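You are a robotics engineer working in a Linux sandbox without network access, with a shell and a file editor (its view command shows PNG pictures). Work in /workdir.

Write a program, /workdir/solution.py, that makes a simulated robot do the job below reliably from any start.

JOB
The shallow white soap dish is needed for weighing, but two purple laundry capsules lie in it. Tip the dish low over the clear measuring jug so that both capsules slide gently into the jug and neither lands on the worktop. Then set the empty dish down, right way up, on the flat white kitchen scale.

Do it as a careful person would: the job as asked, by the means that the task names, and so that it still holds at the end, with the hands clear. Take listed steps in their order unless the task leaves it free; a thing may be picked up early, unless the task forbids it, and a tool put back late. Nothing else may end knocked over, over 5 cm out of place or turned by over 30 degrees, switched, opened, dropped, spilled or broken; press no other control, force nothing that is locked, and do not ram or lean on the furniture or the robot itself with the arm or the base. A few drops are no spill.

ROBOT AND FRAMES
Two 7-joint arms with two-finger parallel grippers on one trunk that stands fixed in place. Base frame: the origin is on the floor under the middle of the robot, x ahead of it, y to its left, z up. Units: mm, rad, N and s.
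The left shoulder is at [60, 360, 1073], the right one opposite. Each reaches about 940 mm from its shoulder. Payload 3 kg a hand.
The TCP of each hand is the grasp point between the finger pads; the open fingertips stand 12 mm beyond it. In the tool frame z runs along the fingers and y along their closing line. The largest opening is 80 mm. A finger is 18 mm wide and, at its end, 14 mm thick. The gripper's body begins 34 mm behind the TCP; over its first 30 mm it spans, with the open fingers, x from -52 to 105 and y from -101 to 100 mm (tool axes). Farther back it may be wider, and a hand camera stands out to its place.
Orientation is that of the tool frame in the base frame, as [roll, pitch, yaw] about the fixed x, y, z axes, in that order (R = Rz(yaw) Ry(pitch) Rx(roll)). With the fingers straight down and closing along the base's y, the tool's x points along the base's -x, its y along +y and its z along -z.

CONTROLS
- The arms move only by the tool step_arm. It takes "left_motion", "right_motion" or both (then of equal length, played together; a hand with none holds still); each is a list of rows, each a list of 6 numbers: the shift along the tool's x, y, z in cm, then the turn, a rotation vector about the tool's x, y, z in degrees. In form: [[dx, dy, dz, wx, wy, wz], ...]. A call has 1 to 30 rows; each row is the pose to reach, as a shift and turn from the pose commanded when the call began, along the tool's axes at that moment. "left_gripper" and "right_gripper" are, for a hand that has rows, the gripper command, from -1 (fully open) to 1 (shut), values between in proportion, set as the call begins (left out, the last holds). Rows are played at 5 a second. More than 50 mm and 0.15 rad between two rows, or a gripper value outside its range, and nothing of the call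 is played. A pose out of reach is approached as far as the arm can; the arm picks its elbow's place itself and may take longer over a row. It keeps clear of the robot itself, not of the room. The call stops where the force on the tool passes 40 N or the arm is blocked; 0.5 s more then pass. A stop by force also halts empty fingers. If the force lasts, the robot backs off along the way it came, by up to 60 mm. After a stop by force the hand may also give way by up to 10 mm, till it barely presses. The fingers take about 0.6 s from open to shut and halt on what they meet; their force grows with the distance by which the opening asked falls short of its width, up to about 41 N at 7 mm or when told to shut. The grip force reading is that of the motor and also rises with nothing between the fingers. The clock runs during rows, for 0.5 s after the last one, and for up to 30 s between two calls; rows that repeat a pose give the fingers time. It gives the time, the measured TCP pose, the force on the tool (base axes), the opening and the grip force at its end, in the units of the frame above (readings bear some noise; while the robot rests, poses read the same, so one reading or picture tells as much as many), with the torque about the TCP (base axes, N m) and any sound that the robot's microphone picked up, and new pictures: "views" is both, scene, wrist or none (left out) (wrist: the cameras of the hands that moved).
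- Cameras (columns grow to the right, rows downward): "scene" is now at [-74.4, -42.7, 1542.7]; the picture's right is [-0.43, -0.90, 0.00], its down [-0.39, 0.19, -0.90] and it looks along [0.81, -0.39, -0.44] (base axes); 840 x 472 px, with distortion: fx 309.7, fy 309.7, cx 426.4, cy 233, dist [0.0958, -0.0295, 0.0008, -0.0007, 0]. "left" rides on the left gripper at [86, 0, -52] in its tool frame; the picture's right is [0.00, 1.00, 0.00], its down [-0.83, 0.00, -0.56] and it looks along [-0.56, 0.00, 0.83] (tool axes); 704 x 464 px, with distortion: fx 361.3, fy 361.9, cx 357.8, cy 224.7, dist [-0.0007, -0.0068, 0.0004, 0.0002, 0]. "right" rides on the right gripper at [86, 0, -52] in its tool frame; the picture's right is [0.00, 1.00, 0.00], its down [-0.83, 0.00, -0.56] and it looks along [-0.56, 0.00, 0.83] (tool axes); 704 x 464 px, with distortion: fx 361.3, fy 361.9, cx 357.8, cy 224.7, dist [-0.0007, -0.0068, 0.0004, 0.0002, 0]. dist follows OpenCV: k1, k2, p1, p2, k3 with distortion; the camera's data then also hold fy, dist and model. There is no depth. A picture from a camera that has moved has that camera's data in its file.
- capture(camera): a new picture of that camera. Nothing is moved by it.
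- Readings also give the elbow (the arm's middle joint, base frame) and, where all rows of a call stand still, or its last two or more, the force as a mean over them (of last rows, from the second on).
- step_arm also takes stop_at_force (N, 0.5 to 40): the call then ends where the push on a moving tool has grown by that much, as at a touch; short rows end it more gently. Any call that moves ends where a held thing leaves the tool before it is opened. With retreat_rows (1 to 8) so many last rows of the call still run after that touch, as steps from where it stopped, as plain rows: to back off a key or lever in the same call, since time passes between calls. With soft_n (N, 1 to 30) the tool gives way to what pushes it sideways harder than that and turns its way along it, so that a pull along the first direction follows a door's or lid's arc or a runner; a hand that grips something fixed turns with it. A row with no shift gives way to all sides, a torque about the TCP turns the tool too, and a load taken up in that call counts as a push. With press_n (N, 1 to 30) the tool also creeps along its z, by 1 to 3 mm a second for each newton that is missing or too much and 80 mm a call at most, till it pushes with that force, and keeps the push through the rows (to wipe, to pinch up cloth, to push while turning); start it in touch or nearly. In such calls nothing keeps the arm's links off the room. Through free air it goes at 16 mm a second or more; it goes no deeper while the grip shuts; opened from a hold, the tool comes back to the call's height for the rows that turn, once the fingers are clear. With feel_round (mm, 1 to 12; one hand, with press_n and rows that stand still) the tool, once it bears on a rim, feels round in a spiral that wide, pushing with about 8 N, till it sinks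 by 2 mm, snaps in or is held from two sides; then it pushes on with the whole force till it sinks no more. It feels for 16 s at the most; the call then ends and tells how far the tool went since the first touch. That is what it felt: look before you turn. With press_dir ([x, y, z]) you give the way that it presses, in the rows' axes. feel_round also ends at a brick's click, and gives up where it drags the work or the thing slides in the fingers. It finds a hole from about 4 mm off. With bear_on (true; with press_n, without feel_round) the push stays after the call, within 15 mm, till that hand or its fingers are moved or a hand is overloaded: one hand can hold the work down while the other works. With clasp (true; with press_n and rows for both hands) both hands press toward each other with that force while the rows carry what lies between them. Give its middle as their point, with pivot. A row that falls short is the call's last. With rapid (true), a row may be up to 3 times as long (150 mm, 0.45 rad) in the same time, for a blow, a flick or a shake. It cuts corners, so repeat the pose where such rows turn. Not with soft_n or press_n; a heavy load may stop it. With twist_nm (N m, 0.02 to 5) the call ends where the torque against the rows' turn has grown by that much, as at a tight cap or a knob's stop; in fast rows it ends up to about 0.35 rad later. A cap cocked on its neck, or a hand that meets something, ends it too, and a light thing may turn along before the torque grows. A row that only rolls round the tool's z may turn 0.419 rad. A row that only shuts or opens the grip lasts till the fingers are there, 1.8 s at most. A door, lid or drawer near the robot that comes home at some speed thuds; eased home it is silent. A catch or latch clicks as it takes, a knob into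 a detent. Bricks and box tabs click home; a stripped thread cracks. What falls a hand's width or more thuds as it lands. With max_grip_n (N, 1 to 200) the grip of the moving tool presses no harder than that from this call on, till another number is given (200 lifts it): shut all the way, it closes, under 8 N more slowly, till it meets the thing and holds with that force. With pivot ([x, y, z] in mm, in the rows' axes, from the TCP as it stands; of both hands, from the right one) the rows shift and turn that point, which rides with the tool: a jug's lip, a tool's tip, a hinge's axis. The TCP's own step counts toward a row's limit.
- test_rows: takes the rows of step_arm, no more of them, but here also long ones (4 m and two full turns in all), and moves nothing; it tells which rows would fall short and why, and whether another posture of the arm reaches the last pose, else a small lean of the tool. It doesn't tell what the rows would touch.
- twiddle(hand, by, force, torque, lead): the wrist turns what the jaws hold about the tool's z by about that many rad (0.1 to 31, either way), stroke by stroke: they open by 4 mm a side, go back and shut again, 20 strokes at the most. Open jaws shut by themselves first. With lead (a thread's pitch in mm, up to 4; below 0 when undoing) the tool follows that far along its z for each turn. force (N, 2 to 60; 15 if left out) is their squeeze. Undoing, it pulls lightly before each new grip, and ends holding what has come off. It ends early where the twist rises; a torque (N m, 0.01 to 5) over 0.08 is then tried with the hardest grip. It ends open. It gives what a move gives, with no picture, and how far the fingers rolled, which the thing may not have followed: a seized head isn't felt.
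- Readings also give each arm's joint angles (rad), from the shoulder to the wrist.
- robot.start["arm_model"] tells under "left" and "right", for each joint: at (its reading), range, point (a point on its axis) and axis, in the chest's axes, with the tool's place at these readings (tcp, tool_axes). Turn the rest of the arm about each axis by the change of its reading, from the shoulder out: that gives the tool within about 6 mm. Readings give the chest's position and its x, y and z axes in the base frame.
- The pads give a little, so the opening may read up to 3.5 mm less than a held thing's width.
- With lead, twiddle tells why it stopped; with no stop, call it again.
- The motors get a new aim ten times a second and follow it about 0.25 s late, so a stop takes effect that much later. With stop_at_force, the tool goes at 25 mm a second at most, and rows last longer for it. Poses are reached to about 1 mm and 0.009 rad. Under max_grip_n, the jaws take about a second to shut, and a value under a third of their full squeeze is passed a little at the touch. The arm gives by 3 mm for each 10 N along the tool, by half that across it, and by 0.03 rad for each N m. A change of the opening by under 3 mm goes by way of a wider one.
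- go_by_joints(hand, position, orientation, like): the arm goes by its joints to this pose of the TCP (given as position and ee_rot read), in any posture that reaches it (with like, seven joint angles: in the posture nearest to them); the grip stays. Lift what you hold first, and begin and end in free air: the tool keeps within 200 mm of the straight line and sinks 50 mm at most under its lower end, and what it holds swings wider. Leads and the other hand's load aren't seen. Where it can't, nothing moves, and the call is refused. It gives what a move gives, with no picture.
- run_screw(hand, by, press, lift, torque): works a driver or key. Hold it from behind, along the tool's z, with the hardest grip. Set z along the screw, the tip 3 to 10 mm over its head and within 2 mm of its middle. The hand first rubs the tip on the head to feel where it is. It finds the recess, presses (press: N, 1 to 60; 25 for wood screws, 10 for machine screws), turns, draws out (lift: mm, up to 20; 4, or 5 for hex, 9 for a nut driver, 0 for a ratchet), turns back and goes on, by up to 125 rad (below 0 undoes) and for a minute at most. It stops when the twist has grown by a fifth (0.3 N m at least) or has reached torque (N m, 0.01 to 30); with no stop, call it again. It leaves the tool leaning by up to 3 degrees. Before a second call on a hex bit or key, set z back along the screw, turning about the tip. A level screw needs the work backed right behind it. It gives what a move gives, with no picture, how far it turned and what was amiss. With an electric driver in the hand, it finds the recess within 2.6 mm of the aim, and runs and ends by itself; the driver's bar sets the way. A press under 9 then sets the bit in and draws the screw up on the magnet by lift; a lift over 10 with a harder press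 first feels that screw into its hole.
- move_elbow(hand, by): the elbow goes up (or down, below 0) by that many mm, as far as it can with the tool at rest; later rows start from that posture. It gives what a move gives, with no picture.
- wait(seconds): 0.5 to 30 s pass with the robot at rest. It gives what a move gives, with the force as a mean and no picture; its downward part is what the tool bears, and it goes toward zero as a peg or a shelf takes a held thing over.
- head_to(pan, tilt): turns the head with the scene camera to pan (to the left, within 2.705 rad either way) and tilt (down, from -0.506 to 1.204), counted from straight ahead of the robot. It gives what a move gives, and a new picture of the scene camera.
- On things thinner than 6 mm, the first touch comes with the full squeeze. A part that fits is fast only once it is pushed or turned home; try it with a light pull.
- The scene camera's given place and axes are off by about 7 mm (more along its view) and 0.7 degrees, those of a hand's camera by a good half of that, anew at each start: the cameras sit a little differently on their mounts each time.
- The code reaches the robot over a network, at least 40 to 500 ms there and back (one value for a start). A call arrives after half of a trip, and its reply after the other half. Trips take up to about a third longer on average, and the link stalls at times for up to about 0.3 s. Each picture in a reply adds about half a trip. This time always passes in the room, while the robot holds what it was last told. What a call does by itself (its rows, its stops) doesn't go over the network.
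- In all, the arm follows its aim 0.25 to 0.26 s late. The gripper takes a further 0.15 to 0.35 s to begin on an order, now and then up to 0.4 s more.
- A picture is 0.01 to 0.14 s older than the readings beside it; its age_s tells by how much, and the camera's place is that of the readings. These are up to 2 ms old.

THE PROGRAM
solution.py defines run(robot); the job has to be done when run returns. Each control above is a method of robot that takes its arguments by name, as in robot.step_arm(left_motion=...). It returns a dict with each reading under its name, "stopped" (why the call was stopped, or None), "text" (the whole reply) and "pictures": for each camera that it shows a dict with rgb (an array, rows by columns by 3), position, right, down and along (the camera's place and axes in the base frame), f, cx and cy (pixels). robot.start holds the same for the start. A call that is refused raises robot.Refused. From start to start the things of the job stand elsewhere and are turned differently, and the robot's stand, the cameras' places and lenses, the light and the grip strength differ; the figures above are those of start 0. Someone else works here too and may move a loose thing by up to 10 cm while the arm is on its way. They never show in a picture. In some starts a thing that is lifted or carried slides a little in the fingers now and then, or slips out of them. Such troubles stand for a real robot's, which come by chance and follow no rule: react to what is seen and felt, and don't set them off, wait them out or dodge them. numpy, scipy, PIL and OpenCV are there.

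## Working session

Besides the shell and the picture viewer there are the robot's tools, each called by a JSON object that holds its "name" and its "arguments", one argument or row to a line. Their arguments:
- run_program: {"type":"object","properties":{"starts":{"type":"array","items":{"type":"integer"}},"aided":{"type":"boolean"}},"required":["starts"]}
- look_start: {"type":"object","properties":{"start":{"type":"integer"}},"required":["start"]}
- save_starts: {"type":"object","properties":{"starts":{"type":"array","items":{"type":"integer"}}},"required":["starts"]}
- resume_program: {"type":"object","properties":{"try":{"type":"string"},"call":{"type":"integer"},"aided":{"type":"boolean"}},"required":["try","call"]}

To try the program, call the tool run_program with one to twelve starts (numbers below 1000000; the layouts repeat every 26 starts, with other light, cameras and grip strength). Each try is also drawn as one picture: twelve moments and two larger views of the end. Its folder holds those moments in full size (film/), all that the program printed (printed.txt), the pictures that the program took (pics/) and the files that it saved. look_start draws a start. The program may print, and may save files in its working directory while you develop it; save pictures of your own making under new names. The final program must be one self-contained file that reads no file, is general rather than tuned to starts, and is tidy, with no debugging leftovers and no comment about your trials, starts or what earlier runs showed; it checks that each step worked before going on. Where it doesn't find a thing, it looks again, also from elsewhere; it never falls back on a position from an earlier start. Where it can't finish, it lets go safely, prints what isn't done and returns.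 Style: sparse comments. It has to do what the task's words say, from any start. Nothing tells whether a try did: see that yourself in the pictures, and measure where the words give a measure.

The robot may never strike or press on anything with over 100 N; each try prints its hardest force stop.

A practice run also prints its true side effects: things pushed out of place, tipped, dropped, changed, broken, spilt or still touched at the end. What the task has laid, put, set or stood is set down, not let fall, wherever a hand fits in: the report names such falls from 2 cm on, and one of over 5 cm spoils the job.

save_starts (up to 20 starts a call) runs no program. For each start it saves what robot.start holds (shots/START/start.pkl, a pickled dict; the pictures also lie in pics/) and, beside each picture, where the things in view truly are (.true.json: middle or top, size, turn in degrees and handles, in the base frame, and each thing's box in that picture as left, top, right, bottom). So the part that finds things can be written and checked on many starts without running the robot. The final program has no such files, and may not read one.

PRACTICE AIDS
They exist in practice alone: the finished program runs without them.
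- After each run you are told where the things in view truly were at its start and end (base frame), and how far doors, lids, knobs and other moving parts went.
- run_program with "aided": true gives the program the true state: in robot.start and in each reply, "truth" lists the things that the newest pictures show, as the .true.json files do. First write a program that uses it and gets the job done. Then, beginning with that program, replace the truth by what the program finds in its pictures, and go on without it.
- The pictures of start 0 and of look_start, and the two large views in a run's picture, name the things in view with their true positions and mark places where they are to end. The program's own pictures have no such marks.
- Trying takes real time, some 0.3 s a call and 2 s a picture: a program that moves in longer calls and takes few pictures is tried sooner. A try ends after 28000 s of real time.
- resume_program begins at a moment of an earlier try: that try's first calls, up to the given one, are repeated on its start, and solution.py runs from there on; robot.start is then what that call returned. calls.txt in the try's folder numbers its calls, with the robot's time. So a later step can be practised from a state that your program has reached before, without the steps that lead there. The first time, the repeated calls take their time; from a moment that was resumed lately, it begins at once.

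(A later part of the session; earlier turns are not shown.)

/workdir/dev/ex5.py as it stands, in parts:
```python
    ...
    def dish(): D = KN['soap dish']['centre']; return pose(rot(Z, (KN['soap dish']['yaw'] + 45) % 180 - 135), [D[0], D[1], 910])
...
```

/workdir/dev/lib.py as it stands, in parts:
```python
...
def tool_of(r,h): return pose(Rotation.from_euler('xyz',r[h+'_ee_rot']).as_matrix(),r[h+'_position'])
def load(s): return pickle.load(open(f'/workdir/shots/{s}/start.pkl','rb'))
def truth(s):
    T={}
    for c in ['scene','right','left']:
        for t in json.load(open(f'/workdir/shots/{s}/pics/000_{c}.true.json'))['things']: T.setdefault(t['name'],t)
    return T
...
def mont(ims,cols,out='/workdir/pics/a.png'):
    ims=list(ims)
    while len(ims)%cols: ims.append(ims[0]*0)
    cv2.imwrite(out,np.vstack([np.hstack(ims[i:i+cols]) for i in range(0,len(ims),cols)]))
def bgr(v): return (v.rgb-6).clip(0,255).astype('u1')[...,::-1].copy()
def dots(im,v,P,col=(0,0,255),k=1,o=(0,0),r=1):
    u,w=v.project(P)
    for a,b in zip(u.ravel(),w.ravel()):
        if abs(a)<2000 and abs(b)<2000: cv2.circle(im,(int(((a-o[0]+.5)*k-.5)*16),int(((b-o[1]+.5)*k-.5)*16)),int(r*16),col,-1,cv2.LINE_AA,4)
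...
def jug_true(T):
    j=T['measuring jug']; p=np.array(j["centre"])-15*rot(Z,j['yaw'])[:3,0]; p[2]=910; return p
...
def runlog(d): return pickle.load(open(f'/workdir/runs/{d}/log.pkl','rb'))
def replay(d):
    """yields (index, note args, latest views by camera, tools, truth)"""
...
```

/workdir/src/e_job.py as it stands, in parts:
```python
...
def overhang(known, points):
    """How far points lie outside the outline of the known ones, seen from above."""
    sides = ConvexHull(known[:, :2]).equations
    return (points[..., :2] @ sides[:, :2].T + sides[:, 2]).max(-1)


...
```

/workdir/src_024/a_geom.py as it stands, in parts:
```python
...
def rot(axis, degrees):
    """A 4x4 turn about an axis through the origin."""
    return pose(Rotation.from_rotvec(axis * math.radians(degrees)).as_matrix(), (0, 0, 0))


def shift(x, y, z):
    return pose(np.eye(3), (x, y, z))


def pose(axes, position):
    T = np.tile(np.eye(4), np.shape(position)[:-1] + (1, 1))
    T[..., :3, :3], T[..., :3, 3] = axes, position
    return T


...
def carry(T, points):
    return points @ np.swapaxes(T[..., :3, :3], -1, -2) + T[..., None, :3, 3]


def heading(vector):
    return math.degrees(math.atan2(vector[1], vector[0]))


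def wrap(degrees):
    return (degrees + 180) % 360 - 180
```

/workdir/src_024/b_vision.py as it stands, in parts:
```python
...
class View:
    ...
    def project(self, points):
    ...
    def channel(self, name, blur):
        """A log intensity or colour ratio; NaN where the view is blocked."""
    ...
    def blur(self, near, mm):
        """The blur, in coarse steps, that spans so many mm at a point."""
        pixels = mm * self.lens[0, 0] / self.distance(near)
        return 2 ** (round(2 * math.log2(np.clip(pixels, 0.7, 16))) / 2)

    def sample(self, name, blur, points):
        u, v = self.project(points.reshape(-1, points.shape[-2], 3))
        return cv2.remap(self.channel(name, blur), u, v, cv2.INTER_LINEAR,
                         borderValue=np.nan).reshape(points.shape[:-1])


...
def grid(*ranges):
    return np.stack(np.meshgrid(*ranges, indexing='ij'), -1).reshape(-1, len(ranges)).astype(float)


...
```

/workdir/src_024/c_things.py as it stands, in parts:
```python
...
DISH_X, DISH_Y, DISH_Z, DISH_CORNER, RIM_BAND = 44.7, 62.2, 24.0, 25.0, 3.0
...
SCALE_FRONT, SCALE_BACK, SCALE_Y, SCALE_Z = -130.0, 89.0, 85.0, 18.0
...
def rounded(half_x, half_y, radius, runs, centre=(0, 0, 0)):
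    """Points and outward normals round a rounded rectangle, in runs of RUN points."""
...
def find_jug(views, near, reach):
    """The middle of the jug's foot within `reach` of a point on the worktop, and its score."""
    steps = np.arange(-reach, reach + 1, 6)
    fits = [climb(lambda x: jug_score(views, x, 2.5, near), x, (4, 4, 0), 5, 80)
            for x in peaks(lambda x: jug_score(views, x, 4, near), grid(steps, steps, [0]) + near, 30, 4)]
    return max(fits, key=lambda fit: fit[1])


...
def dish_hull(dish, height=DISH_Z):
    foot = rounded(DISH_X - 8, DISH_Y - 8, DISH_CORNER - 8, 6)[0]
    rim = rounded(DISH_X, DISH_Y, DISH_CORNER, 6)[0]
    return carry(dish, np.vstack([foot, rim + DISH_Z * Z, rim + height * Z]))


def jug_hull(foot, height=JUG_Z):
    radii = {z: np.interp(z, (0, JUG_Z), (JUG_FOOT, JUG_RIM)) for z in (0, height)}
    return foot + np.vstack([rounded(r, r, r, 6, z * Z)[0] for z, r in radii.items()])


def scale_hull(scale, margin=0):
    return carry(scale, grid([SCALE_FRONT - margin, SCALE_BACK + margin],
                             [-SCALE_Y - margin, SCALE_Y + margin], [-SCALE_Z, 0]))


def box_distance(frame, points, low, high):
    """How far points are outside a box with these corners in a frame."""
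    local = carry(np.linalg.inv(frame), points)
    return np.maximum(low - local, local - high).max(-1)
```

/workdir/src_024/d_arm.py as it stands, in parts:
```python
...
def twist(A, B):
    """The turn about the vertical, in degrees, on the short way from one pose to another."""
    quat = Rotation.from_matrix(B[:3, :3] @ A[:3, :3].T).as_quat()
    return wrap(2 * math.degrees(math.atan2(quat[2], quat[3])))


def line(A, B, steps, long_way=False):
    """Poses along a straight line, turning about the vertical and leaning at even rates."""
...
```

```bash
cd /workdir/dev; cat > t_lift.py <<'E'
from lib import *
rows=[]
for d in sorted(glob.glob('/workdir/runs/0*_start*')):
    d=d.split('/')[-1]
    if not os.path.exists(f'/workdir/runs/{d}/log.pkl'): continue
    try: L=runlog(d)
    except Exception as e: continue
    calls=[e for e in L if e[0]=='step_arm']
    for i,e in enumerate(calls[:-1]):
        k,r=e[1],e[2]; h='left' if 'left_motion' in k else 'right'
        if k.get(h+'_gripper')==1 and 1.5<r[h+'_grip_width']<7:
            n=calls[i+1][2]; 
            later=[(c[2]['t']-r['t'],c[2][h+'_position'][2]-r[h+'_position'][2],j,c[2]['stopped'][11:18]) for j,c in enumerate(calls[i+1:i+30]) if c[2]['stopped'] and 'left the tool' in c[2]['stopped']]
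            nxt=[j for j,c in enumerate(calls[i+1:i+30]) if h+'_gripper' in c[1]]
            later=[x for x in later if not nxt or x[2]<nxt[0]]
            T=tool_of(r,h)
            rows.append((d,r[h+'_grip_width'],r[h+'_grasp_force'],r[h+'_force'][2],T[2,3],np.degrees(np.arccos(-T[2,2])),n[h+'_grip_width'],n[h+'_grasp_force'],later[:1]))
pickle.dump(rows,open('/tmp/lifts.pkl','wb'))
for r in rows: print('%-13s w%.1f g%.1f Fz%5.1f z%.1f tilt%.0f | w%.1f g%.1f'%r[:8], *['SLIP t%.1f h%.0f call%d %s'%x for x in r[8]])
E
python3 t_lift.py | tail -130
```

```text
010_start0    w3.7 g41.3 Fz  0.4 z932.9 tilt27 | w0.0 g29.6 SLIP t2.3 h144 call0 row 9 (
010_start2    w3.6 g28.1 Fz  0.4 z933.5 tilt21 | w3.6 g28.1 SLIP t33.6 h187 call8 row 10 
011_start107  w4.0 g26.2 Fz -0.2 z928.5 tilt21 | w4.0 g25.2
011_start2    w3.7 g28.0 Fz -0.6 z928.3 tilt21 | w3.7 g28.2
011_start3    w3.7 g28.1 Fz  0.7 z928.4 tilt21 | w0.0 g20.5 SLIP t2.2 h99 call0 row 7 (
012_start26   w3.8 g40.2 Fz  1.1 z930.4 tilt27 | w3.8 g39.6
012_start27   w3.5 g29.8 Fz  3.5 z928.1 tilt21 | w3.5 g30.1
012_start28   w3.6 g24.3 Fz  0.5 z929.5 tilt20 | w3.6 g23.9
012_start30   w3.7 g34.0 Fz -0.5 z929.3 tilt21 | w3.7 g33.5
012_start31   w3.9 g43.6 Fz  0.4 z930.4 tilt27 | w3.9 g43.9
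012_start32   w3.6 g23.8 Fz  1.2 z929.3 tilt20 | w3.6 g24.0
013_start33   w3.6 g32.2 Fz  5.3 z928.4 tilt21 | w3.6 g32.1
013_start34   w3.1 g38.5 Fz  1.1 z929.3 tilt20 | w3.1 g38.7
013_start35   w3.4 g40.8 Fz  1.2 z929.0 tilt20 | w3.4 g41.2
013_start37   w3.8 g24.6 Fz  2.1 z928.6 tilt21 | w3.8 g24.4
013_start39   w3.8 g25.5 Fz  1.3 z928.9 tilt21 | w3.8 g25.4
013_start40   w3.8 g26.0 Fz  0.4 z928.9 tilt21 | w3.8 g25.9
014_start41   w3.6 g26.1 Fz  2.5 z929.6 tilt21 | w3.6 g25.6
014_start42   w3.4 g35.1 Fz  1.8 z929.7 tilt21 | w3.4 g35.1
014_start54   w3.3 g29.0 Fz  1.8 z929.4 tilt21 | w3.3 g29.5
014_start54   w3.9 g28.7 Fz  1.6 z929.5 tilt21 | w3.9 g28.8
015_start36   w3.8 g24.8 Fz  3.8 z928.6 tilt21 | w0.2 g19.9 SLIP t2.3 h128 call0 row 8 (
015_start36   w3.7 g25.1 Fz  2.5 z928.2 tilt21 | w3.7 g25.4
016_start43   w3.7 g40.2 Fz  3.0 z928.5 tilt21 | w3.7 g39.8
016_start44   w3.9 g27.6 Fz  2.1 z929.0 tilt21 | w3.9 g27.4
016_start45   w3.6 g28.0 Fz  3.2 z929.6 tilt21 | w3.6 g28.2
016_start46   w3.5 g24.2 Fz  2.2 z930.0 tilt27 | w3.5 g24.0
016_start47   w3.8 g37.0 Fz  0.2 z929.7 tilt21 | w0.0 g28.3 SLIP t2.1 h114 call0 row 8 (
016_start47   w3.8 g37.2 Fz  3.5 z929.2 tilt21 | w0.0 g28.7 SLIP t2.1 h120 call0 row 8 (
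016_start47   w3.7 g37.3 Fz  1.8 z929.2 tilt21 | w3.7 g37.0
016_start48   w3.7 g44.8 Fz  4.8 z929.4 tilt21 | w3.7 g44.9
016_start49   w3.2 g41.8 Fz  6.5 z928.2 tilt21 | w0.0 g32.0 SLIP t1.9 h108 call0 row 7 (
016_start49   w3.7 g42.5 Fz  4.8 z928.9 tilt21 | w3.7 g41.9
016_start50   w3.7 g28.4 Fz  4.2 z929.4 tilt21 | w0.0 g19.3 SLIP t2.5 h143 call0 row 9 (
017_start50   w3.6 g28.3 Fz  2.7 z929.2 tilt21 | w3.6 g28.3
018_start50   w3.7 g28.2 Fz  1.1 z929.2 tilt21 | w3.7 g27.8
019_start50   w3.7 g27.8 Fz  3.6 z929.1 tilt21 | w3.7 g28.0 SLIP t8.3 h180 call1 row 19 
021_start51   w4.1 g21.4 Fz  4.1 z929.2 tilt33 | w3.7 g20.7
021_start56   w3.6 g34.4 Fz  1.2 z929.6 tilt20 | w3.6 g35.2
021_start56   w3.6 g35.3 Fz  0.9 z929.4 tilt21 | w3.6 g34.5
021_start57   w3.4 g27.3 Fz  2.7 z930.1 tilt27 | w3.4 g26.8
021_start58   w3.6 g41.9 Fz  0.8 z929.6 tilt21 | w3.6 g41.8
021_start58   w3.5 g41.9 Fz  4.0 z929.1 tilt21 | w3.5 g41.6
021_start59   w3.8 g28.3 Fz  5.4 z928.9 tilt21 | w3.8 g28.0
021_start60   w3.5 g37.1 Fz  1.6 z929.0 tilt21 | w3.5 g37.2
021_start61   w3.9 g25.0 Fz  3.2 z929.6 tilt21 | w3.5 g24.9
021_start72   w3.4 g41.0 Fz  1.3 z929.3 tilt21 | w3.4 g41.1
022_start62   w4.3 g40.7 Fz  1.9 z930.4 tilt27 | w3.5 g41.0
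022_start63   w4.0 g23.1 Fz  3.3 z930.1 tilt27 | w4.0 g23.3
022_start67   w3.4 g30.6 Fz -0.1 z930.4 tilt33 | w3.5 g31.3
022_start74   w3.5 g27.4 Fz  2.8 z929.4 tilt21 | w0.1 g19.7
022_start74   w3.7 g27.4 Fz  5.1 z931.0 tilt21 | w3.7 g26.6
022_start77   w4.4 g29.3 Fz  4.6 z930.3 tilt26 | w4.3 g28.9
022_start83   w3.6 g45.0 Fz  2.9 z929.5 tilt21 | w3.6 g44.9
022_start83   w3.4 g45.2 Fz  2.9 z947.2 tilt21 | w3.4 g44.8
022_start83   w3.9 g45.2 Fz  0.7 z929.2 tilt21 | w3.9 g44.9
023_start103  w3.4 g39.4 Fz  0.7 z929.7 tilt33 | w3.4 g38.6
023_start103  w3.8 g39.1 Fz  3.9 z928.3 tilt21 | w0.0 g30.5 SLIP t2.1 h123 call0 row 8 (
023_start103  w3.7 g38.9 Fz  2.7 z928.2 tilt21 | w3.7 g39.5
023_start109  w3.7 g32.8 Fz  2.4 z930.0 tilt27 | w3.7 g33.3
023_start109  w3.7 g33.2 Fz  6.5 z928.6 tilt21 | w3.7 g32.9
023_start88   w4.8 g28.0 Fz  2.2 z930.5 tilt27 | w0.0 g22.0 SLIP t2.0 h111 call0 row 7 (
023_start88   w3.7 g28.0 Fz  3.1 z929.5 tilt21 | w3.7 g28.0
023_start93   w3.9 g25.4 Fz  2.9 z930.4 tilt33 | w3.9 g25.1
023_start93   w3.6 g24.5 Fz  1.4 z929.5 tilt21 | w3.6 g25.4
024_start208  w3.8 g28.5 Fz  2.1 z930.3 tilt27 | w3.8 g28.0
024_start209  w3.7 g28.6 Fz  5.1 z928.5 tilt21 | w3.7 g29.0
024_start210  w3.7 g39.5 Fz  1.6 z929.4 tilt21 | w3.7 g38.6
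024_start211  w3.6 g41.8 Fz  0.1 z929.4 tilt21 | w3.6 g41.8
024_start212  w3.4 g25.5 Fz  4.5 z929.7 tilt21 | w3.5 g24.7
024_start213  w3.7 g37.7 Fz -0.2 z930.2 tilt26 | w3.7 g38.3
024_start214  w3.5 g42.6 Fz  3.8 z929.4 tilt21 | w3.5 g43.1
024_start215  w4.4 g45.4 Fz  2.2 z928.3 tilt21 | w3.8 g45.0
024_start216  w3.8 g35.2 Fz  4.0 z929.3 tilt21 | w3.8 g34.7
024_start217  w3.8 g22.9 Fz  6.4 z929.3 tilt21 | w3.8 g22.9
024_start218  w3.6 g34.9 Fz  2.2 z930.2 tilt27 | w3.6 g34.8
024_start219  w3.5 g35.0 Fz  2.3 z928.8 tilt20 | w3.5 g35.2
025_start220  w3.8 g37.2 Fz  1.8 z928.2 tilt21 | w0.0 g28.4 SLIP t2.3 h102 call0 row 7 (
025_start220  w3.5 g37.1 Fz  4.0 z928.5 tilt21 | w3.5 g37.1
025_start221  w3.4 g43.2 Fz  3.9 z929.4 tilt21 | w3.3 g43.0
025_start222  w3.2 g33.5 Fz  3.4 z929.5 tilt21 | w3.2 g34.1
025_start223  w3.6 g36.1 Fz  2.1 z929.0 tilt21 | w3.6 g35.9
025_start224  w3.7 g42.9 Fz  3.1 z929.6 tilt21 | w3.7 g43.0
025_start225  w3.6 g30.4 Fz  4.4 z928.6 tilt21 | w0.1 g22.7 SLIP t2.4 h148 call0 row 9 (
025_start225  w3.9 g30.0 Fz  2.2 z930.5 tilt33 | w0.0 g21.7 SLIP t2.4 h158 call0 row 10 
025_start225  w3.5 g30.2 Fz  3.6 z929.1 tilt21 | w3.5 g30.4
025_start226  w3.9 g36.8 Fz  3.7 z929.4 tilt21 | w3.9 g37.2
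025_start227  w3.6 g21.0 Fz  1.9 z929.3 tilt21 | w3.6 g21.5
025_start228  w3.7 g30.2 Fz  3.6 z929.1 tilt21 | w3.7 g30.2
025_start229  w3.6 g30.5 Fz  1.9 z929.4 tilt21 | w0.1 g20.9 SLIP t1.9 h109 call0 row 7 (
025_start229  w3.4 g31.4 Fz  1.1 z929.5 tilt20 | w3.4 g30.8
025_start230  w3.7 g39.7 Fz  2.9 z929.0 tilt21 | w3.7 g40.3
025_start231  w3.8 g26.0 Fz  4.4 z928.5 tilt20 | w3.8 g26.2
026_start225  w4.0 g30.3 Fz  5.9 z928.2 tilt21 | w4.0 g30.2
026_start232  w3.6 g29.6 Fz  2.9 z929.3 tilt21 | w3.6 g30.7
026_start233  w3.4 g40.0 Fz  3.9 z928.7 tilt21 | w0.1 g27.7 SLIP t2.7 h161 call0 row 10 
026_start234  w3.5 g44.8 Fz  4.1 z930.1 tilt27 | w3.5 g45.0
026_start235  w3.6 g34.1 Fz  3.9 z928.2 tilt21 | w0.0 g26.4 SLIP t2.0 h113 call0 row 8 (
026_start235  w3.8 g34.0 Fz  7.4 z928.0 tilt21 | w0.2 g26.0 SLIP t2.0 h104 call0 row 7 (
026_start235  w3.8 g34.3 Fz  3.6 z929.2 tilt27 | w3.8 g34.3
026_start236  w3.7 g32.1 Fz  2.5 z929.2 tilt21 | w3.7 g32.2
026_start237  w3.7 g40.5 Fz  3.2 z929.3 tilt21 | w3.7 g39.9
026_start238  w3.5 g35.2 Fz  2.9 z929.3 tilt21 | w0.0 g27.1 SLIP t2.3 h133 call0 row 9 (
026_start238  w3.8 g35.0 Fz  2.4 z929.2 tilt21 | w0.3 g27.5 SLIP t2.3 h128 call0 row 8 (
026_start238  w3.3 g34.9 Fz  1.2 z929.6 tilt21 | w0.0 g26.7 SLIP t2.6 h155 call0 row 10 
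026_start238  w3.5 g35.3 Fz  3.7 z928.2 tilt21 | w0.0 g27.0 SLIP t3.0 h176 call0 row 10 
026_start239  w3.5 g41.7 Fz  2.5 z930.2 tilt27 | w3.5 g40.5
026_start240  w3.4 g33.7 Fz  0.2 z929.4 tilt21 | w3.4 g33.8
026_start241  w3.8 g25.9 Fz  5.4 z928.5 tilt21 | w3.8 g26.1
026_start242  w3.6 g29.7 Fz  0.2 z929.3 tilt21 | w3.8 g30.5
```

```bash
cd /workdir/dev; cat > t_turn.py <<'E'
from lib import *
for d in sorted(glob.glob('/workdir/runs/02[45]_start*')):
    d=d.split('/')[-1]; L=runlog(d); jug=None; last=None; seq=[]
    for e in L:
        if e[0]=='note':
            if e[1][0]=='jug0' and not seq: jug=e[1][1]
            if e[1][0]=='dish' and not seq: dish=e[1][1]
            continue
        if e[0]=='step_arm':
            k,r=e[1],e[2]; h='left' if 'left_motion' in k else 'right'
            if k.get(h+'_gripper')==1: seq=[(tool_of(r,h),0,r['t'])]
            elif seq: seq.append((tool_of(r,h),len(k[h+'_motion']),r['t']))
    hi=[s for s in seq if s[0][2,3]>1060]
    down=[i for i,s in enumerate(seq) if i>2 and s[0][2,3]<1030][0]
    print(d,'jug %.0f away'%np.hypot(*(jug[:2]-dish[:2,3])),'turn to jug %.0f in %d rows'%(twist(seq[1][0],seq[2][0]),seq[2][1]),'turn to scale %.0f in %d rows'%(twist(seq[down-2][0],seq[down-1][0]),seq[down-1][1]),'high for %.0f s'%(seq[down][2]-seq[1][2]), 'held %.0f s'%(seq[down+2][2]-seq[0][2]))
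E
python3 t_turn.py; grep -n "CARRY_HEIGHT)\]\|raised(arm.tool" ../src_old/e_job.py ../src_016/e_job.py
```

```text
024_start208 jug 220 away turn to jug 136 in 28 rows turn to scale -46 in 12 rows high for 32 s held 41 s
024_start209 jug 159 away turn to jug 120 in 25 rows turn to scale -60 in 13 rows high for 26 s held 32 s
024_start210 jug 166 away turn to jug -90 in 19 rows turn to scale 90 in 15 rows high for 28 s held 36 s
024_start211 jug 250 away turn to jug 120 in 25 rows turn to scale -30 in 15 rows high for 28 s held 35 s
024_start212 jug 227 away turn to jug 120 in 25 rows turn to scale -30 in 15 rows high for 30 s held 38 s
024_start213 jug 162 away turn to jug -76 in 16 rows turn to scale 74 in 12 rows high for 26 s held 32 s
024_start214 jug 198 away turn to jug 119 in 25 rows turn to scale -31 in 13 rows high for 25 s held 31 s
024_start215 jug 213 away turn to jug 119 in 25 rows turn to scale -30 in 13 rows high for 26 s held 33 s
024_start216 jug 258 away turn to jug 120 in 25 rows turn to scale -30 in 15 rows high for 28 s held 35 s
024_start217 jug 185 away turn to jug 120 in 25 rows turn to scale -46 in 12 rows high for 24 s held 29 s
024_start218 jug 247 away turn to jug 120 in 25 rows turn to scale -30 in 13 rows high for 26 s held 33 s
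024_start219 jug 160 away turn to jug 105 in 22 rows turn to scale -105 in 17 rows high for 30 s held 37 s
025_start220 jug 173 away turn to jug 108 in 23 rows turn to scale -15 in 13 rows high for 30 s held 39 s
025_start221 jug 239 away turn to jug 104 in 22 rows turn to scale -15 in 12 rows high for 23 s held 29 s
025_start222 jug 207 away turn to jug 120 in 25 rows turn to scale -75 in 12 rows high for 28 s held 36 s
025_start223 jug 165 away turn to jug 120 in 25 rows turn to scale -45 in 12 rows high for 24 s held 30 s
025_start224 jug 191 away turn to jug 135 in 28 rows turn to scale -60 in 12 rows high for 30 s held 36 s
025_start225 jug 250 away turn to jug 118 in 25 rows turn to scale -30 in 12 rows high for 28 s held 34 s
025_start226 jug 219 away turn to jug 134 in 28 rows turn to scale -46 in 12 rows high for 32 s held 39 s
025_start227 jug 156 away turn to jug 119 in 25 rows turn to scale -61 in 14 rows high for 31 s held 40 s
025_start228 jug 186 away turn to jug 120 in 25 rows turn to scale -31 in 14 rows high for 28 s held 36 s
025_start229 jug 234 away turn to jug 121 in 25 rows turn to scale -30 in 13 rows high for 24 s held 30 s
025_start230 jug 212 away turn to jug 121 in 25 rows turn to scale -30 in 12 rows high for 24 s held 30 s
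025_start231 jug 255 away turn to jug 135 in 28 rows turn to scale -44 in 13 rows high for 24 s held 30 s
../src_old/e_job.py:218:            arm.play([raised(arm.tool, 1.5)])
../src_old/e_job.py:223:        arm.move([raised(arm.tool, CARRY_HEIGHT)], 20)
../src_016/e_job.py:326:        arm.move([raised(arm.tool, CARRY_HEIGHT)], 20)
../src_016/e_job.py:371:        arm.play([arm.tool] + [raised(arm.tool, 1.5)] * 4, opening=PINCH)
```

View /workdir/runs/026_start233/film.png

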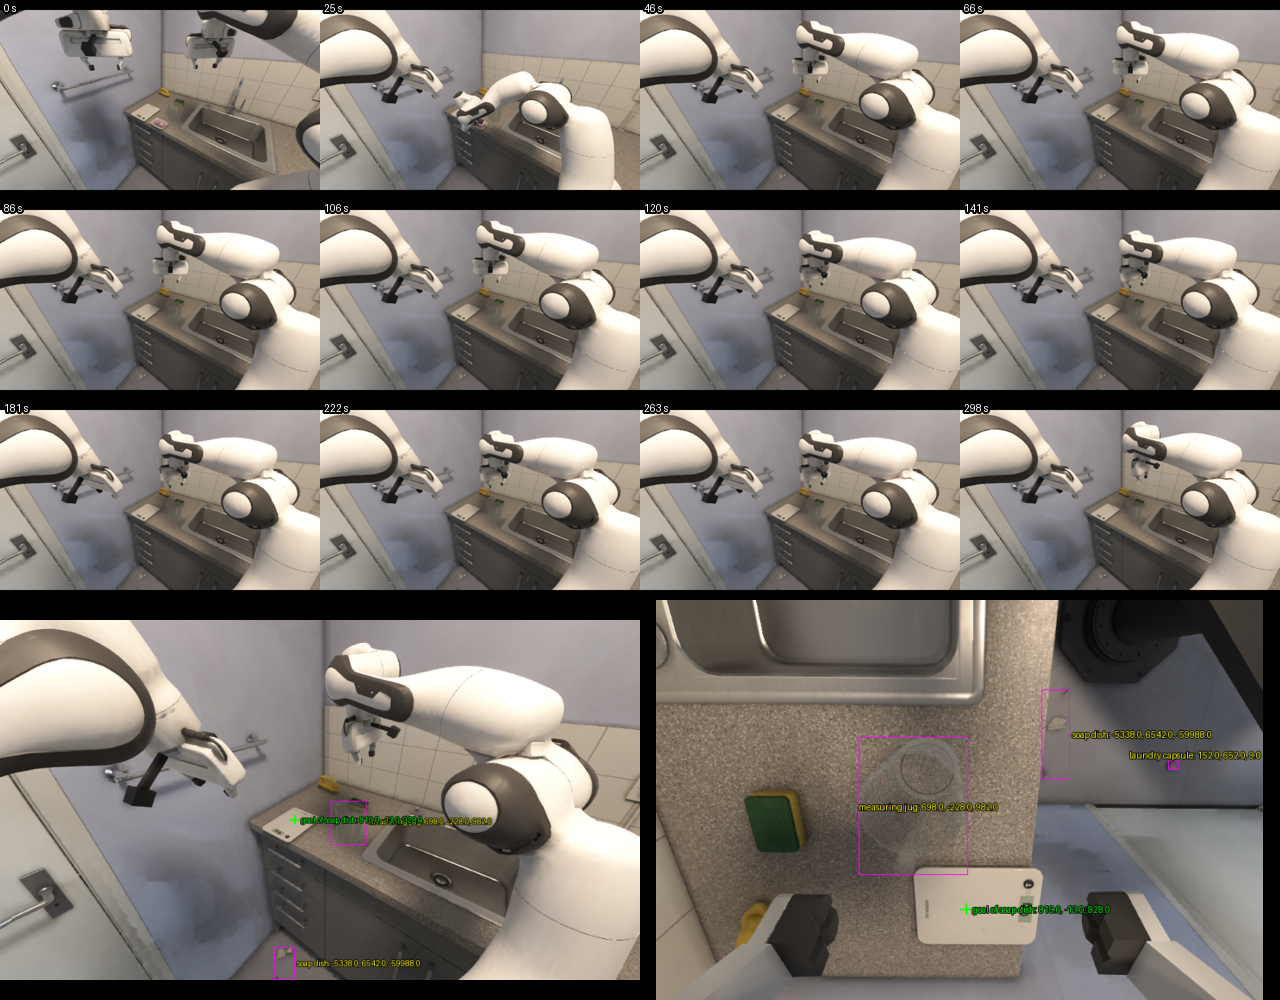

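View /workdir/runs/026_start238/film.png

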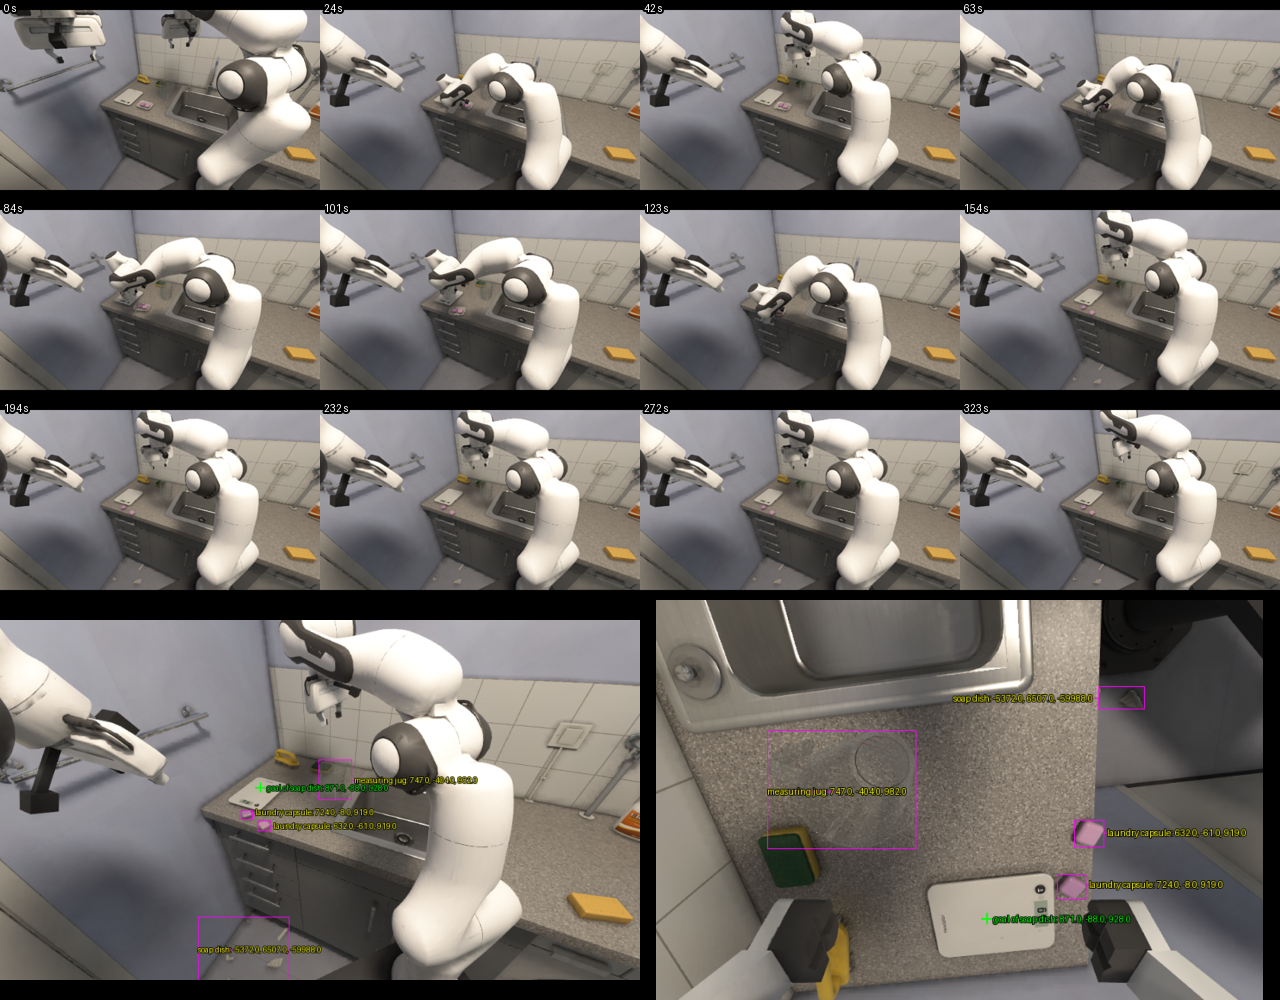

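```bash
cd /workdir/dev; cat > t_land.py <<'E'
from lib import *
for d in sorted(glob.glob('/workdir/runs/0*_start*')):
    d=d.split('/')[-1]
    if int(d[:3])<15 or not os.path.exists(f'/workdir/runs/{d}/log.pkl'): continue
    L=runlog(d); dish=None; slip=None; tool=None
    for e in L:
        if e[0]=='note':
            if e[1][0]=='dish':
                if slip is not None:
                    B=slip[0]; away=B[:3,3]-slip[1][:3,3]; away[2]=0; away/=np.linalg.norm(away); side=np.cross(Z,away)
                    m=e[1][1][:3,3]-B[:3,3]
                    print(d,'h%.0f'%slip[2],'away from hand %.0f side %.0f'%(m@away,m@side),'turn %.0f'%((twist(B,e[1][1])+90)%180-90),'q%.1f'%e[1][2],'hand heading %.0f'%heading(-away)); slip=None
                dish=e[1][1]
            continue
        if e[0]=='step_arm':
            k,r=e[1],e[2]; h='left' if 'left_motion' in k else 'right'
            if k.get(h+'_gripper')==1: tool=tool_of(r,h)
            if r['stopped'] and 'left the tool' in r['stopped']: slip=(dish,tool,r[h+'_position'][2]-tool[2,3]); print('    ',[l for l in r['text'].split('\n') if 'heard' in l or 'sound' in l])
E
python3 t_land.py
```

```text
     []
015_start36 h128 away from hand -13 side 6 turn 2 q5.0 hand heading 126
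     []
016_start47 h114 away from hand -3 side -0 turn -1 q4.7 hand heading 127
     []
016_start47 h120 away from hand -5 side 2 turn -2 q4.7 hand heading 126
     []
016_start49 h108 away from hand 1 side -2 turn -1 q5.0 hand heading 126
     []
016_start50 h143 away from hand -30 side 3 turn 5 q4.7 hand heading 127
     ['heard: thud, thud, thud']
019_start50 h180 away from hand 182 side 11 turn 45 q4.3 hand heading 131
     []
022_start74 h59 away from hand -1 side 0 turn -0 q3.8 hand heading 64
     []
023_start103 h123 away from hand -7 side 5 turn 1 q5.0 hand heading 128
     []
023_start88 h111 away from hand 4 side -7 turn -2 q4.8 hand heading -124
     []
025_start220 h102 away from hand 5 side 0 turn -3 q4.8 hand heading 127
     []
025_start225 h148 away from hand -38 side 6 turn 3 q4.5 hand heading 137
     ['heard: thud']
025_start225 h158 away from hand -50 side -11 turn -3 q4.8 hand heading -34
     []
025_start229 h109 away from hand 0 side 0 turn -2 q4.8 hand heading 136
     ['heard: crash, thud, thud, thud, thud']
026_start233 h161 away from hand 37 side -159 turn -0 q1.7 hand heading 128
     []
026_start235 h113 away from hand 3 side 2 turn -2 q4.1 hand heading 128
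     []
026_start235 h104 away from hand 7 side 1 turn -2 q4.2 hand heading 123
     []
026_start238 h133 away from hand -18 side 6 turn 6 q4.5 hand heading 126
     []
026_start238 h128 away from hand -13 side 1 turn 7 q4.5 hand heading 133
     []
026_start238 h155 away from hand -50 side 9 turn 1 q4.8 hand heading 137
     ['heard: crash, thud']
026_start238 h176 away from hand -93 side -66 turn 76 q1.2 hand heading 139
```

```bash
cd /workdir/dev; cat > t_room.py <<'E'
from lib import *
for s in range(26):
    T=truth(s)
    if not all(k in T for k in ('soap dish','measuring jug','kitchen scale pan')): print(s,'missing'); continue
    d=T['soap dish']; dish=shift(*d['centre'][:2],910)@rot(Z,d['yaw']+90); jug=jug_true(T); sc=T['kitchen scale pan']
    scale=shift(*sc['top'])@rot(Z,sc['yaw']+90)
    inward=rot(Z,d['yaw']-90)[:3,0]
    rim=carry(dish,rounded(DISH_X,DISH_Y,DISH_CORNER,12,15*Z)[0])
    moves=grid(np.arange(-100,101,5),np.arange(-100,101,5),[0]); P=rim+moves[:,None]
    rj=np.hypot(*(P-jug)[...,:2].T).min(0); rs=box_distance(scale,P,(SCALE_FRONT,-SCALE_Y,-np.inf),(SCALE_BACK,SCALE_Y,0)).min(1)
    known=np.vstack([dish_hull(dish),jug_hull(jug),scale_hull(scale)]); depth=-overhang(known,dish[:3,3]+moves)
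    r0=np.hypot(*(rim-jug)[:,:2].T).min(); out=''
    hd=rot(Z,T['measuring jug']['yaw'])[:3,0]; H=jug+np.linspace(55,102,8)[:,None]*hd
    rh=np.linalg.norm((P[:,:,None]-H)[...,:2],axis=-1).min((1,2))-9
    for name,ok in ('ring',(rj>=min(110,r0))&(rs>8)),('handle',(rj>72)&(rh>12)&(rs>8)):
        i=np.argmax(np.where(ok,depth-np.linalg.norm(moves,axis=1)/10,-1e9)); out+=' | %s inward %3.0f along %3.0f depth %3.0f'%(name,moves[i]@inward,moves[i]@np.cross(Z,inward),depth[i])
    print('%2d rim-to-jug %3.0f handle off %4.0f'%(s,r0,wrap(T['measuring jug']['yaw']-heading(dish[:3,3]-jug))),out)
E
python3 t_room.py
cat > t_h.py <<'E'
from lib import *
ims=[]
for d in ['024_start209','024_start210','024_start213','024_start219','025_start223','025_start227','025_start220','024_start217']:
    for i,a,V,last,tr in replay(d):
        if a[0]=='jug0':
            v=V['left' if d[-3:] in('210','213') else 'right']; u,w=v.project((a[1]+70*Z)[None]); u,w=int(u[0]),int(w[0])
            def crop(im): im=cv2.copyMakeBorder(im,200,200,200,200,0); return im[w+200-130:w+200+130,u+200-150:u+200+150]
            t=np.nan_to_num(v.channel('tint',2.0)); t=cv2.cvtColor((128+t*1500).clip(0,255).astype('u1'),cv2.COLOR_GRAY2BGR)
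            ims+= [crop(bgr(v)),crop(t)]; break
mont(ims,4)
E
python3 t_h.py
```

```text
 0 rim-to-jug 171 handle off  -89  | ring inward  64 along  42 depth 112 | handle inward  99 along  42 depth 118
 1 rim-to-jug 106 handle off  -90  | ring inward   7 along  35 depth  55 | handle inward  49 along  42 depth  98
 2 rim-to-jug 115 handle off  -73  | ring inward  10 along  35 depth  58 | handle inward  50 along  35 depth  98
 3 rim-to-jug 195 handle off  -92  | ring inward  99 along  42 depth 139 | handle inward  99 along  42 depth 139
 4 rim-to-jug 168 handle off  180  | ring inward  88 along  39 depth 134 | handle inward  88 along  39 depth 134
 5 rim-to-jug 119 handle off   90  | ring inward   5 along   5 depth  51 | handle inward  45 along  30 depth  93
 6 rim-to-jug 147 handle off  145  | ring inward  46 along  39 depth  94 | handle inward  92 along  42 depth 127
 7 rim-to-jug 163 handle off -110  | ring inward  64 along  42 depth 112 | handle inward  99 along  42 depth 128
 8 rim-to-jug 205 handle off   76  | ring inward  99 along  42 depth 133 | handle inward  99 along  42 depth 133
 9 rim-to-jug 138 handle off  149  | ring inward  28 along  28 depth  76 | handle inward  71 along  42 depth 115
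10 rim-to-jug 198 handle off  -62  | ring inward  85 along  42 depth 113 | handle inward  85 along  42 depth 113
11 rim-to-jug 115 handle off  -93  | ring inward   4 along   4 depth  50 | handle inward  42 along  35 depth  90
12 rim-to-jug 118 handle off -122  | ring inward  28 along  42 depth  76 | handle inward  74 along  39 depth 122
13 rim-to-jug 190 handle off  -30  | ring inward  57 along  42 depth 104 | handle inward  57 along  42 depth 104
14 rim-to-jug 156 handle off   -1  | ring inward  46 along  39 depth  94 | handle inward  32 along  25 depth  79
15 rim-to-jug 118 handle off  -92  | ring inward   7 along   7 depth  53 | handle inward  46 along  32 depth  93
16 rim-to-jug 143 handle off    7  | ring inward  35 along  28 depth  83 | handle inward  28 along  42 depth  77
17 rim-to-jug 204 handle off   -1  | ring inward  57 along  42 depth  98 | handle inward  57 along  42 depth  98
18 rim-to-jug 179 handle off -175  | ring inward  57 along  42 depth 102 | handle inward  57 along  42 depth 102
19 rim-to-jug  96 handle off  -64  | ring inward  28 along  42 depth  77 | handle inward  64 along  42 depth 112
20 rim-to-jug 125 handle off  -54  | ring inward  42 along  42 depth  90 | handle inward  78 along  21 depth 123
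21 rim-to-jug 191 handle off    3  | ring inward  64 along  42 depth 110 | handle inward  64 along  42 depth 110
22 rim-to-jug 165 handle off -139  | ring inward  53 along  39 depth 101 | handle inward  64 along  42 depth 109
23 rim-to-jug 207 handle off  -98  | ring inward  57 along  42 depth 102 | handle inward  57 along  42 depth 102
24 rim-to-jug 137 handle off  -10  | ring inward  25 along  18 depth  72 | handle inward  11 along   4 depth  57
25 rim-to-jug  98 handle off  -81  | ring inward  11 along  39 depth  58 | handle inward  42 along  42 depth  90
```

View /workdir/pics/a.png

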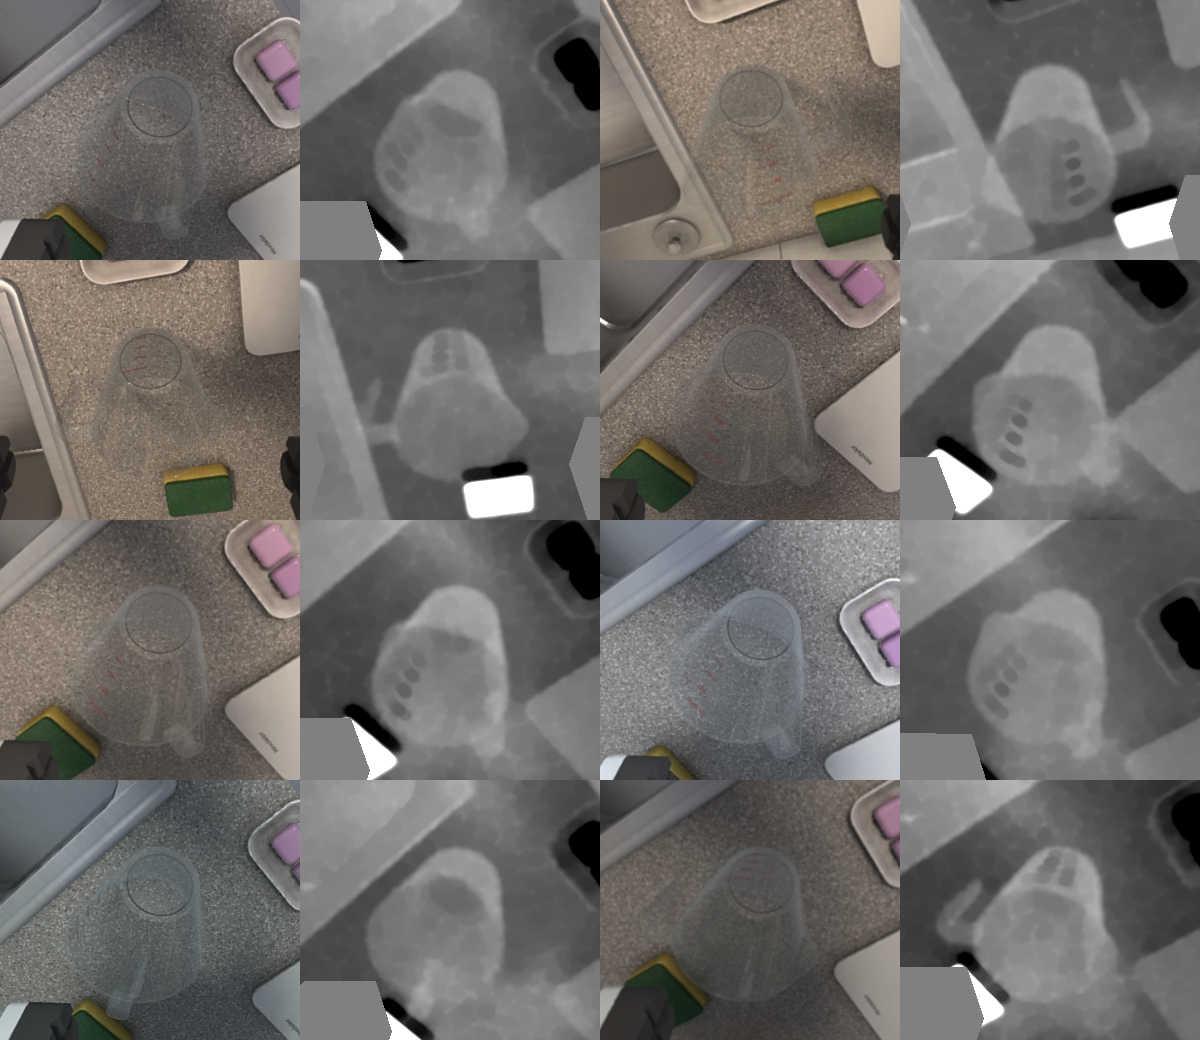

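```bash
cd /workdir/dev; cat > t_h2.py <<'E'
from lib import *
# cache survey views with true handle direction
yaw={}
for s in range(30):
    T=truth(s)
    if 'measuring jug' in T: yaw[s%26]=T['measuring jug']['yaw']
out=[]
for d in sorted(glob.glob('/workdir/runs/02[3456]_start*')):
    d=d.split('/')[-1]; s=int(d.split('start')[1]); n=0
    for i,a,V,last,tr in replay(d):
        if a[0]=='jug0':
            w=V['last']; h='left' if w=='right' else 'right'
            for v in V[h],V[w]: v.maps={}
            out.append((d,n,V[h],V[w],a[1].copy(),yaw[s%26])); n+=1
            break
pickle.dump(out,open('/tmp/handles.pkl','wb')); print(len(out))
# mean tint in the handle's plane (r,z)
acc=0;cnt=0
R,Zz=np.meshgrid(np.arange(40,130,1.0),np.arange(165,-5,-1.0))
for d,n,v,w,jug,y in out:
    e=rot(Z,y)[:3,0]; s=v.pose[:3,3]-jug; side=abs(np.cross(e,s/np.linalg.norm(s))[2])
    if side<0.3: continue
    P=jug+R[...,None]*e+Zz[...,None]*Z
    im=v.sample('tint',1.4,P); im=im-np.nanmedian(im[:,60:]); acc=acc+np.nan_to_num(np.clip(im,-.05,.08)); cnt+=1
im=(100+acc/cnt*4000).clip(0,255).astype('u1'); im=cv2.cvtColor(cv2.resize(im,None,fx=5,fy=5),cv2.COLOR_GRAY2BGR)
for r in range(40,130,10): cv2.putText(im,str(r),((r-40)*5,12),0,.4,(0,0,255)); cv2.line(im,((r-40)*5,14),((r-40)*5,22),(0,0,255))
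for z in range(0,165,10): cv2.putText(im,str(z),(0,(165-z)*5),0,.4,(0,0,255))
cv2.imwrite('/workdir/pics/a.png',im); print(cnt)
E
python3 t_h2.py
```

```text
40
22
```

View /workdir/pics/a.png

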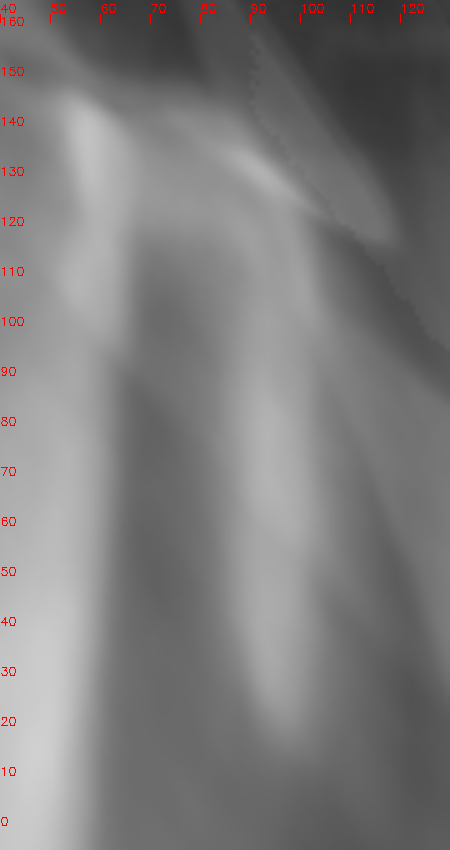

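```bash
cd /workdir/dev; cat > t_h3.py <<'E'
from lib import *
D=pickle.load(open('/tmp/handles.pkl','rb'))
HANDLE=np.array([(r,0,131) for r in (70,76,82,88)]+[(94,0,z) for z in range(120,35,-7)],float)
def scores(views,foot,off=13,k=0.015,mode='min',blur=2.5):
    turns=np.arange(0,360,4)
    bars=foot+np.array([carry(rot(Z,t),HANDLE) for t in turns])
    total=0
    for view in views:
        side=np.cross(np.gradient(bars,axis=1),bars-view.pose[:3,3]); side*=off/np.linalg.norm(side,axis=-1,keepdims=True)
        on,a,b=(view.sample('tint',view.blur(foot,blur),bars+s*side) for s in (0,-1,1))
        r=on-np.maximum(a,b) if mode=='min' else on-(a+b)/2
        if mode=='min': v=np.tanh(np.maximum(np.nan_to_num(r),0)/k)
        elif mode=='mean': v=np.tanh(np.nan_to_num(r)/k)
        else: v=np.nan_to_num(np.tanh((on-a)/k)+np.tanh((on-b)/k))/2
        total=total+v.mean(1)
    return turns,total/len(views)
for kw in dict(),dict(mode='mean'),dict(mode='sum'),dict(k=.008),dict(off=16),dict(off=11,blur=2),dict(mode='sum',k=.008):
  for name in 'near','both':
    res=[]
    for d,n,v,w,jug,y in D:
        t,s=scores([v] if name=='near' else [v,w],jug,**kw); e=np.abs(wrap(t-y))
        res.append((s[e<=8].max(),s[e>20].max(),wrap(t[s.argmax()]-y)))
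    res=np.array(res); print(kw,name,'wrong',(abs(res[:,2])>12).sum(),'true min %.2f p10 %.2f med %.2f | false max %.2f med %.2f'%(*np.percentile(res[:,0],[0,10,50]),*np.percentile(res[:,1],[100,50])),'min ratio %.2f'%(res[:,0]/res[:,1]).min())
E
python3 t_h3.py
```

```text
{} near wrong 7 true min 0.07 p10 0.18 med 0.46 | false max 0.49 med 0.24 min ratio 0.33
{} both wrong 5 true min 0.13 p10 0.17 med 0.34 | false max 0.31 med 0.18 min ratio 0.73
{'mode': 'mean'} near wrong 6 true min 0.09 p10 0.31 med 0.72 | false max 0.67 med 0.40 min ratio 0.15
{'mode': 'mean'} both wrong 9 true min -0.01 p10 0.13 med 0.53 | false max 0.45 med 0.32 min ratio -0.04
{'mode': 'sum'} near wrong 6 true min 0.07 p10 0.26 med 0.58 | false max 0.56 med 0.32 min ratio 0.24
{'mode': 'sum'} both wrong 5 true min 0.05 p10 0.20 med 0.49 | false max 0.31 med 0.23 min ratio 0.25
{'k': 0.008} near wrong 5 true min 0.12 p10 0.28 med 0.59 | false max 0.67 med 0.34 min ratio 0.35
{'k': 0.008} both wrong 0 true min 0.20 p10 0.29 med 0.48 | false max 0.38 med 0.24 min ratio 0.98
{'off': 16} near wrong 5 true min 0.10 p10 0.26 med 0.50 | false max 0.59 med 0.27 min ratio 0.26
{'off': 16} both wrong 4 true min 0.15 p10 0.21 med 0.41 | false max 0.31 med 0.20 min ratio 0.83
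{'off': 11, 'blur': 2} near wrong 11 true min 0.06 p10 0.12 med 0.41 | false max 0.52 med 0.23 min ratio 0.31
{'off': 11, 'blur': 2} both wrong 6 true min 0.07 p10 0.14 med 0.30 | false max 0.30 med 0.17 min ratio 0.55
{'mode': 'sum', 'k': 0.008} near wrong 5 true min 0.12 p10 0.32 med 0.69 | false max 0.64 med 0.38 min ratio 0.37
{'mode': 'sum', 'k': 0.008} both wrong 5 true min 0.10 p10 0.31 med 0.62 | false max 0.37 med 0.30 min ratio 0.35
```

```bash
cd /workdir/dev; cat > t_j6.py <<'E'
from lib import *
ims=[]
for d in sorted(glob.glob('/workdir/runs/02[45]_start*')):
    d=d.split('/')[-1]; jug=None; n=0; out=d
    for i,a,V,last,tr in replay(d):
        if a[0]=='jug0' and jug is None: jug=a[1].copy()
        if a[0]=='dish' and jug is not None:
            v=V[V['last']]; n+=1
            p,q=find_jug([v],jug,0); p2,q2=find_jug([v],jug,120)
            out+=' | here %.2f/%.0f best %.2f/%.0f'%(q,np.linalg.norm(p-jug),q2,np.linalg.norm(p2-jug))
            if d[-3:] in('209','210','211','227'):
                im=bgr(v); dots(im,v,jug_hull(jug)); ims.append(cv2.resize(im,None,fx=.6,fy=.6))
            if n==2: break
    print(out)
mont(ims,2)
E
python3 t_j6.py
```

```text
024_start208 | here 0.42/2 best 0.42/2 | here 0.21/1 best 0.21/1
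024_start209 | here 0.56/2 best 0.56/2 | here 0.26/2 best 0.26/2
024_start210 | here 0.60/3 best 0.60/3 | here 0.27/1 best 0.27/1
024_start211 | here 0.27/3 best 0.27/3 | here 0.00/0 best 0.10/164
024_start212 | here 0.24/2 best 0.24/2 | here 0.04/1 best 0.11/143
024_start213 | here 0.61/6 best 0.61/6 | here 0.28/4 best 0.28/4
024_start214 | here 0.42/4 best 0.41/4 | here 0.19/3 best 0.19/3
024_start215 | here 0.40/3 best 0.40/3 | here 0.16/4 best 0.15/3
024_start216 | here 0.24/5 best 0.24/5 | here 0.01/14 best 0.07/149
024_start217 | here 0.45/1 best 0.46/13 | here 0.23/3 best 0.23/3
024_start218 | here 0.48/3 best 0.48/2 | here 0.15/0 best 0.15/0
024_start219 | here 0.57/3 best 0.57/3 | here 0.28/2 best 0.28/2
025_start220 | here 0.43/3 best 0.43/3 | here 0.19/2 best 0.19/2
025_start221 | here 0.45/2 best 0.45/2 | here 0.15/4 best 0.15/4
025_start222 | here 0.59/4 best 0.59/4 | here 0.24/1 best 0.24/1
025_start223 | here 0.57/3 best 0.57/3 | here 0.24/2 best 0.24/3
025_start224 | here 0.47/4 best 0.38/21 | here 0.18/2 best 0.18/2
025_start225 | here 0.44/5 best 0.44/5 | here 0.17/4 best 0.17/4
025_start226 | here 0.45/7 best 0.45/6 | here 0.17/7 best 0.17/7
025_start227 | here 0.40/2 best 0.40/2 | here 0.19/7 best 0.19/7
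025_start228 | here 0.34/2 best 0.34/2 | here 0.15/3 best 0.15/3
025_start229 | here 0.44/4 best 0.44/4 | here 0.10/3 best 0.10/8
025_start230 | here 0.45/4 best 0.45/4 | here 0.20/5 best 0.20/5
025_start231 | here 0.44/3 best 0.44/3 | here 0.14/7 best 0.14/8
```

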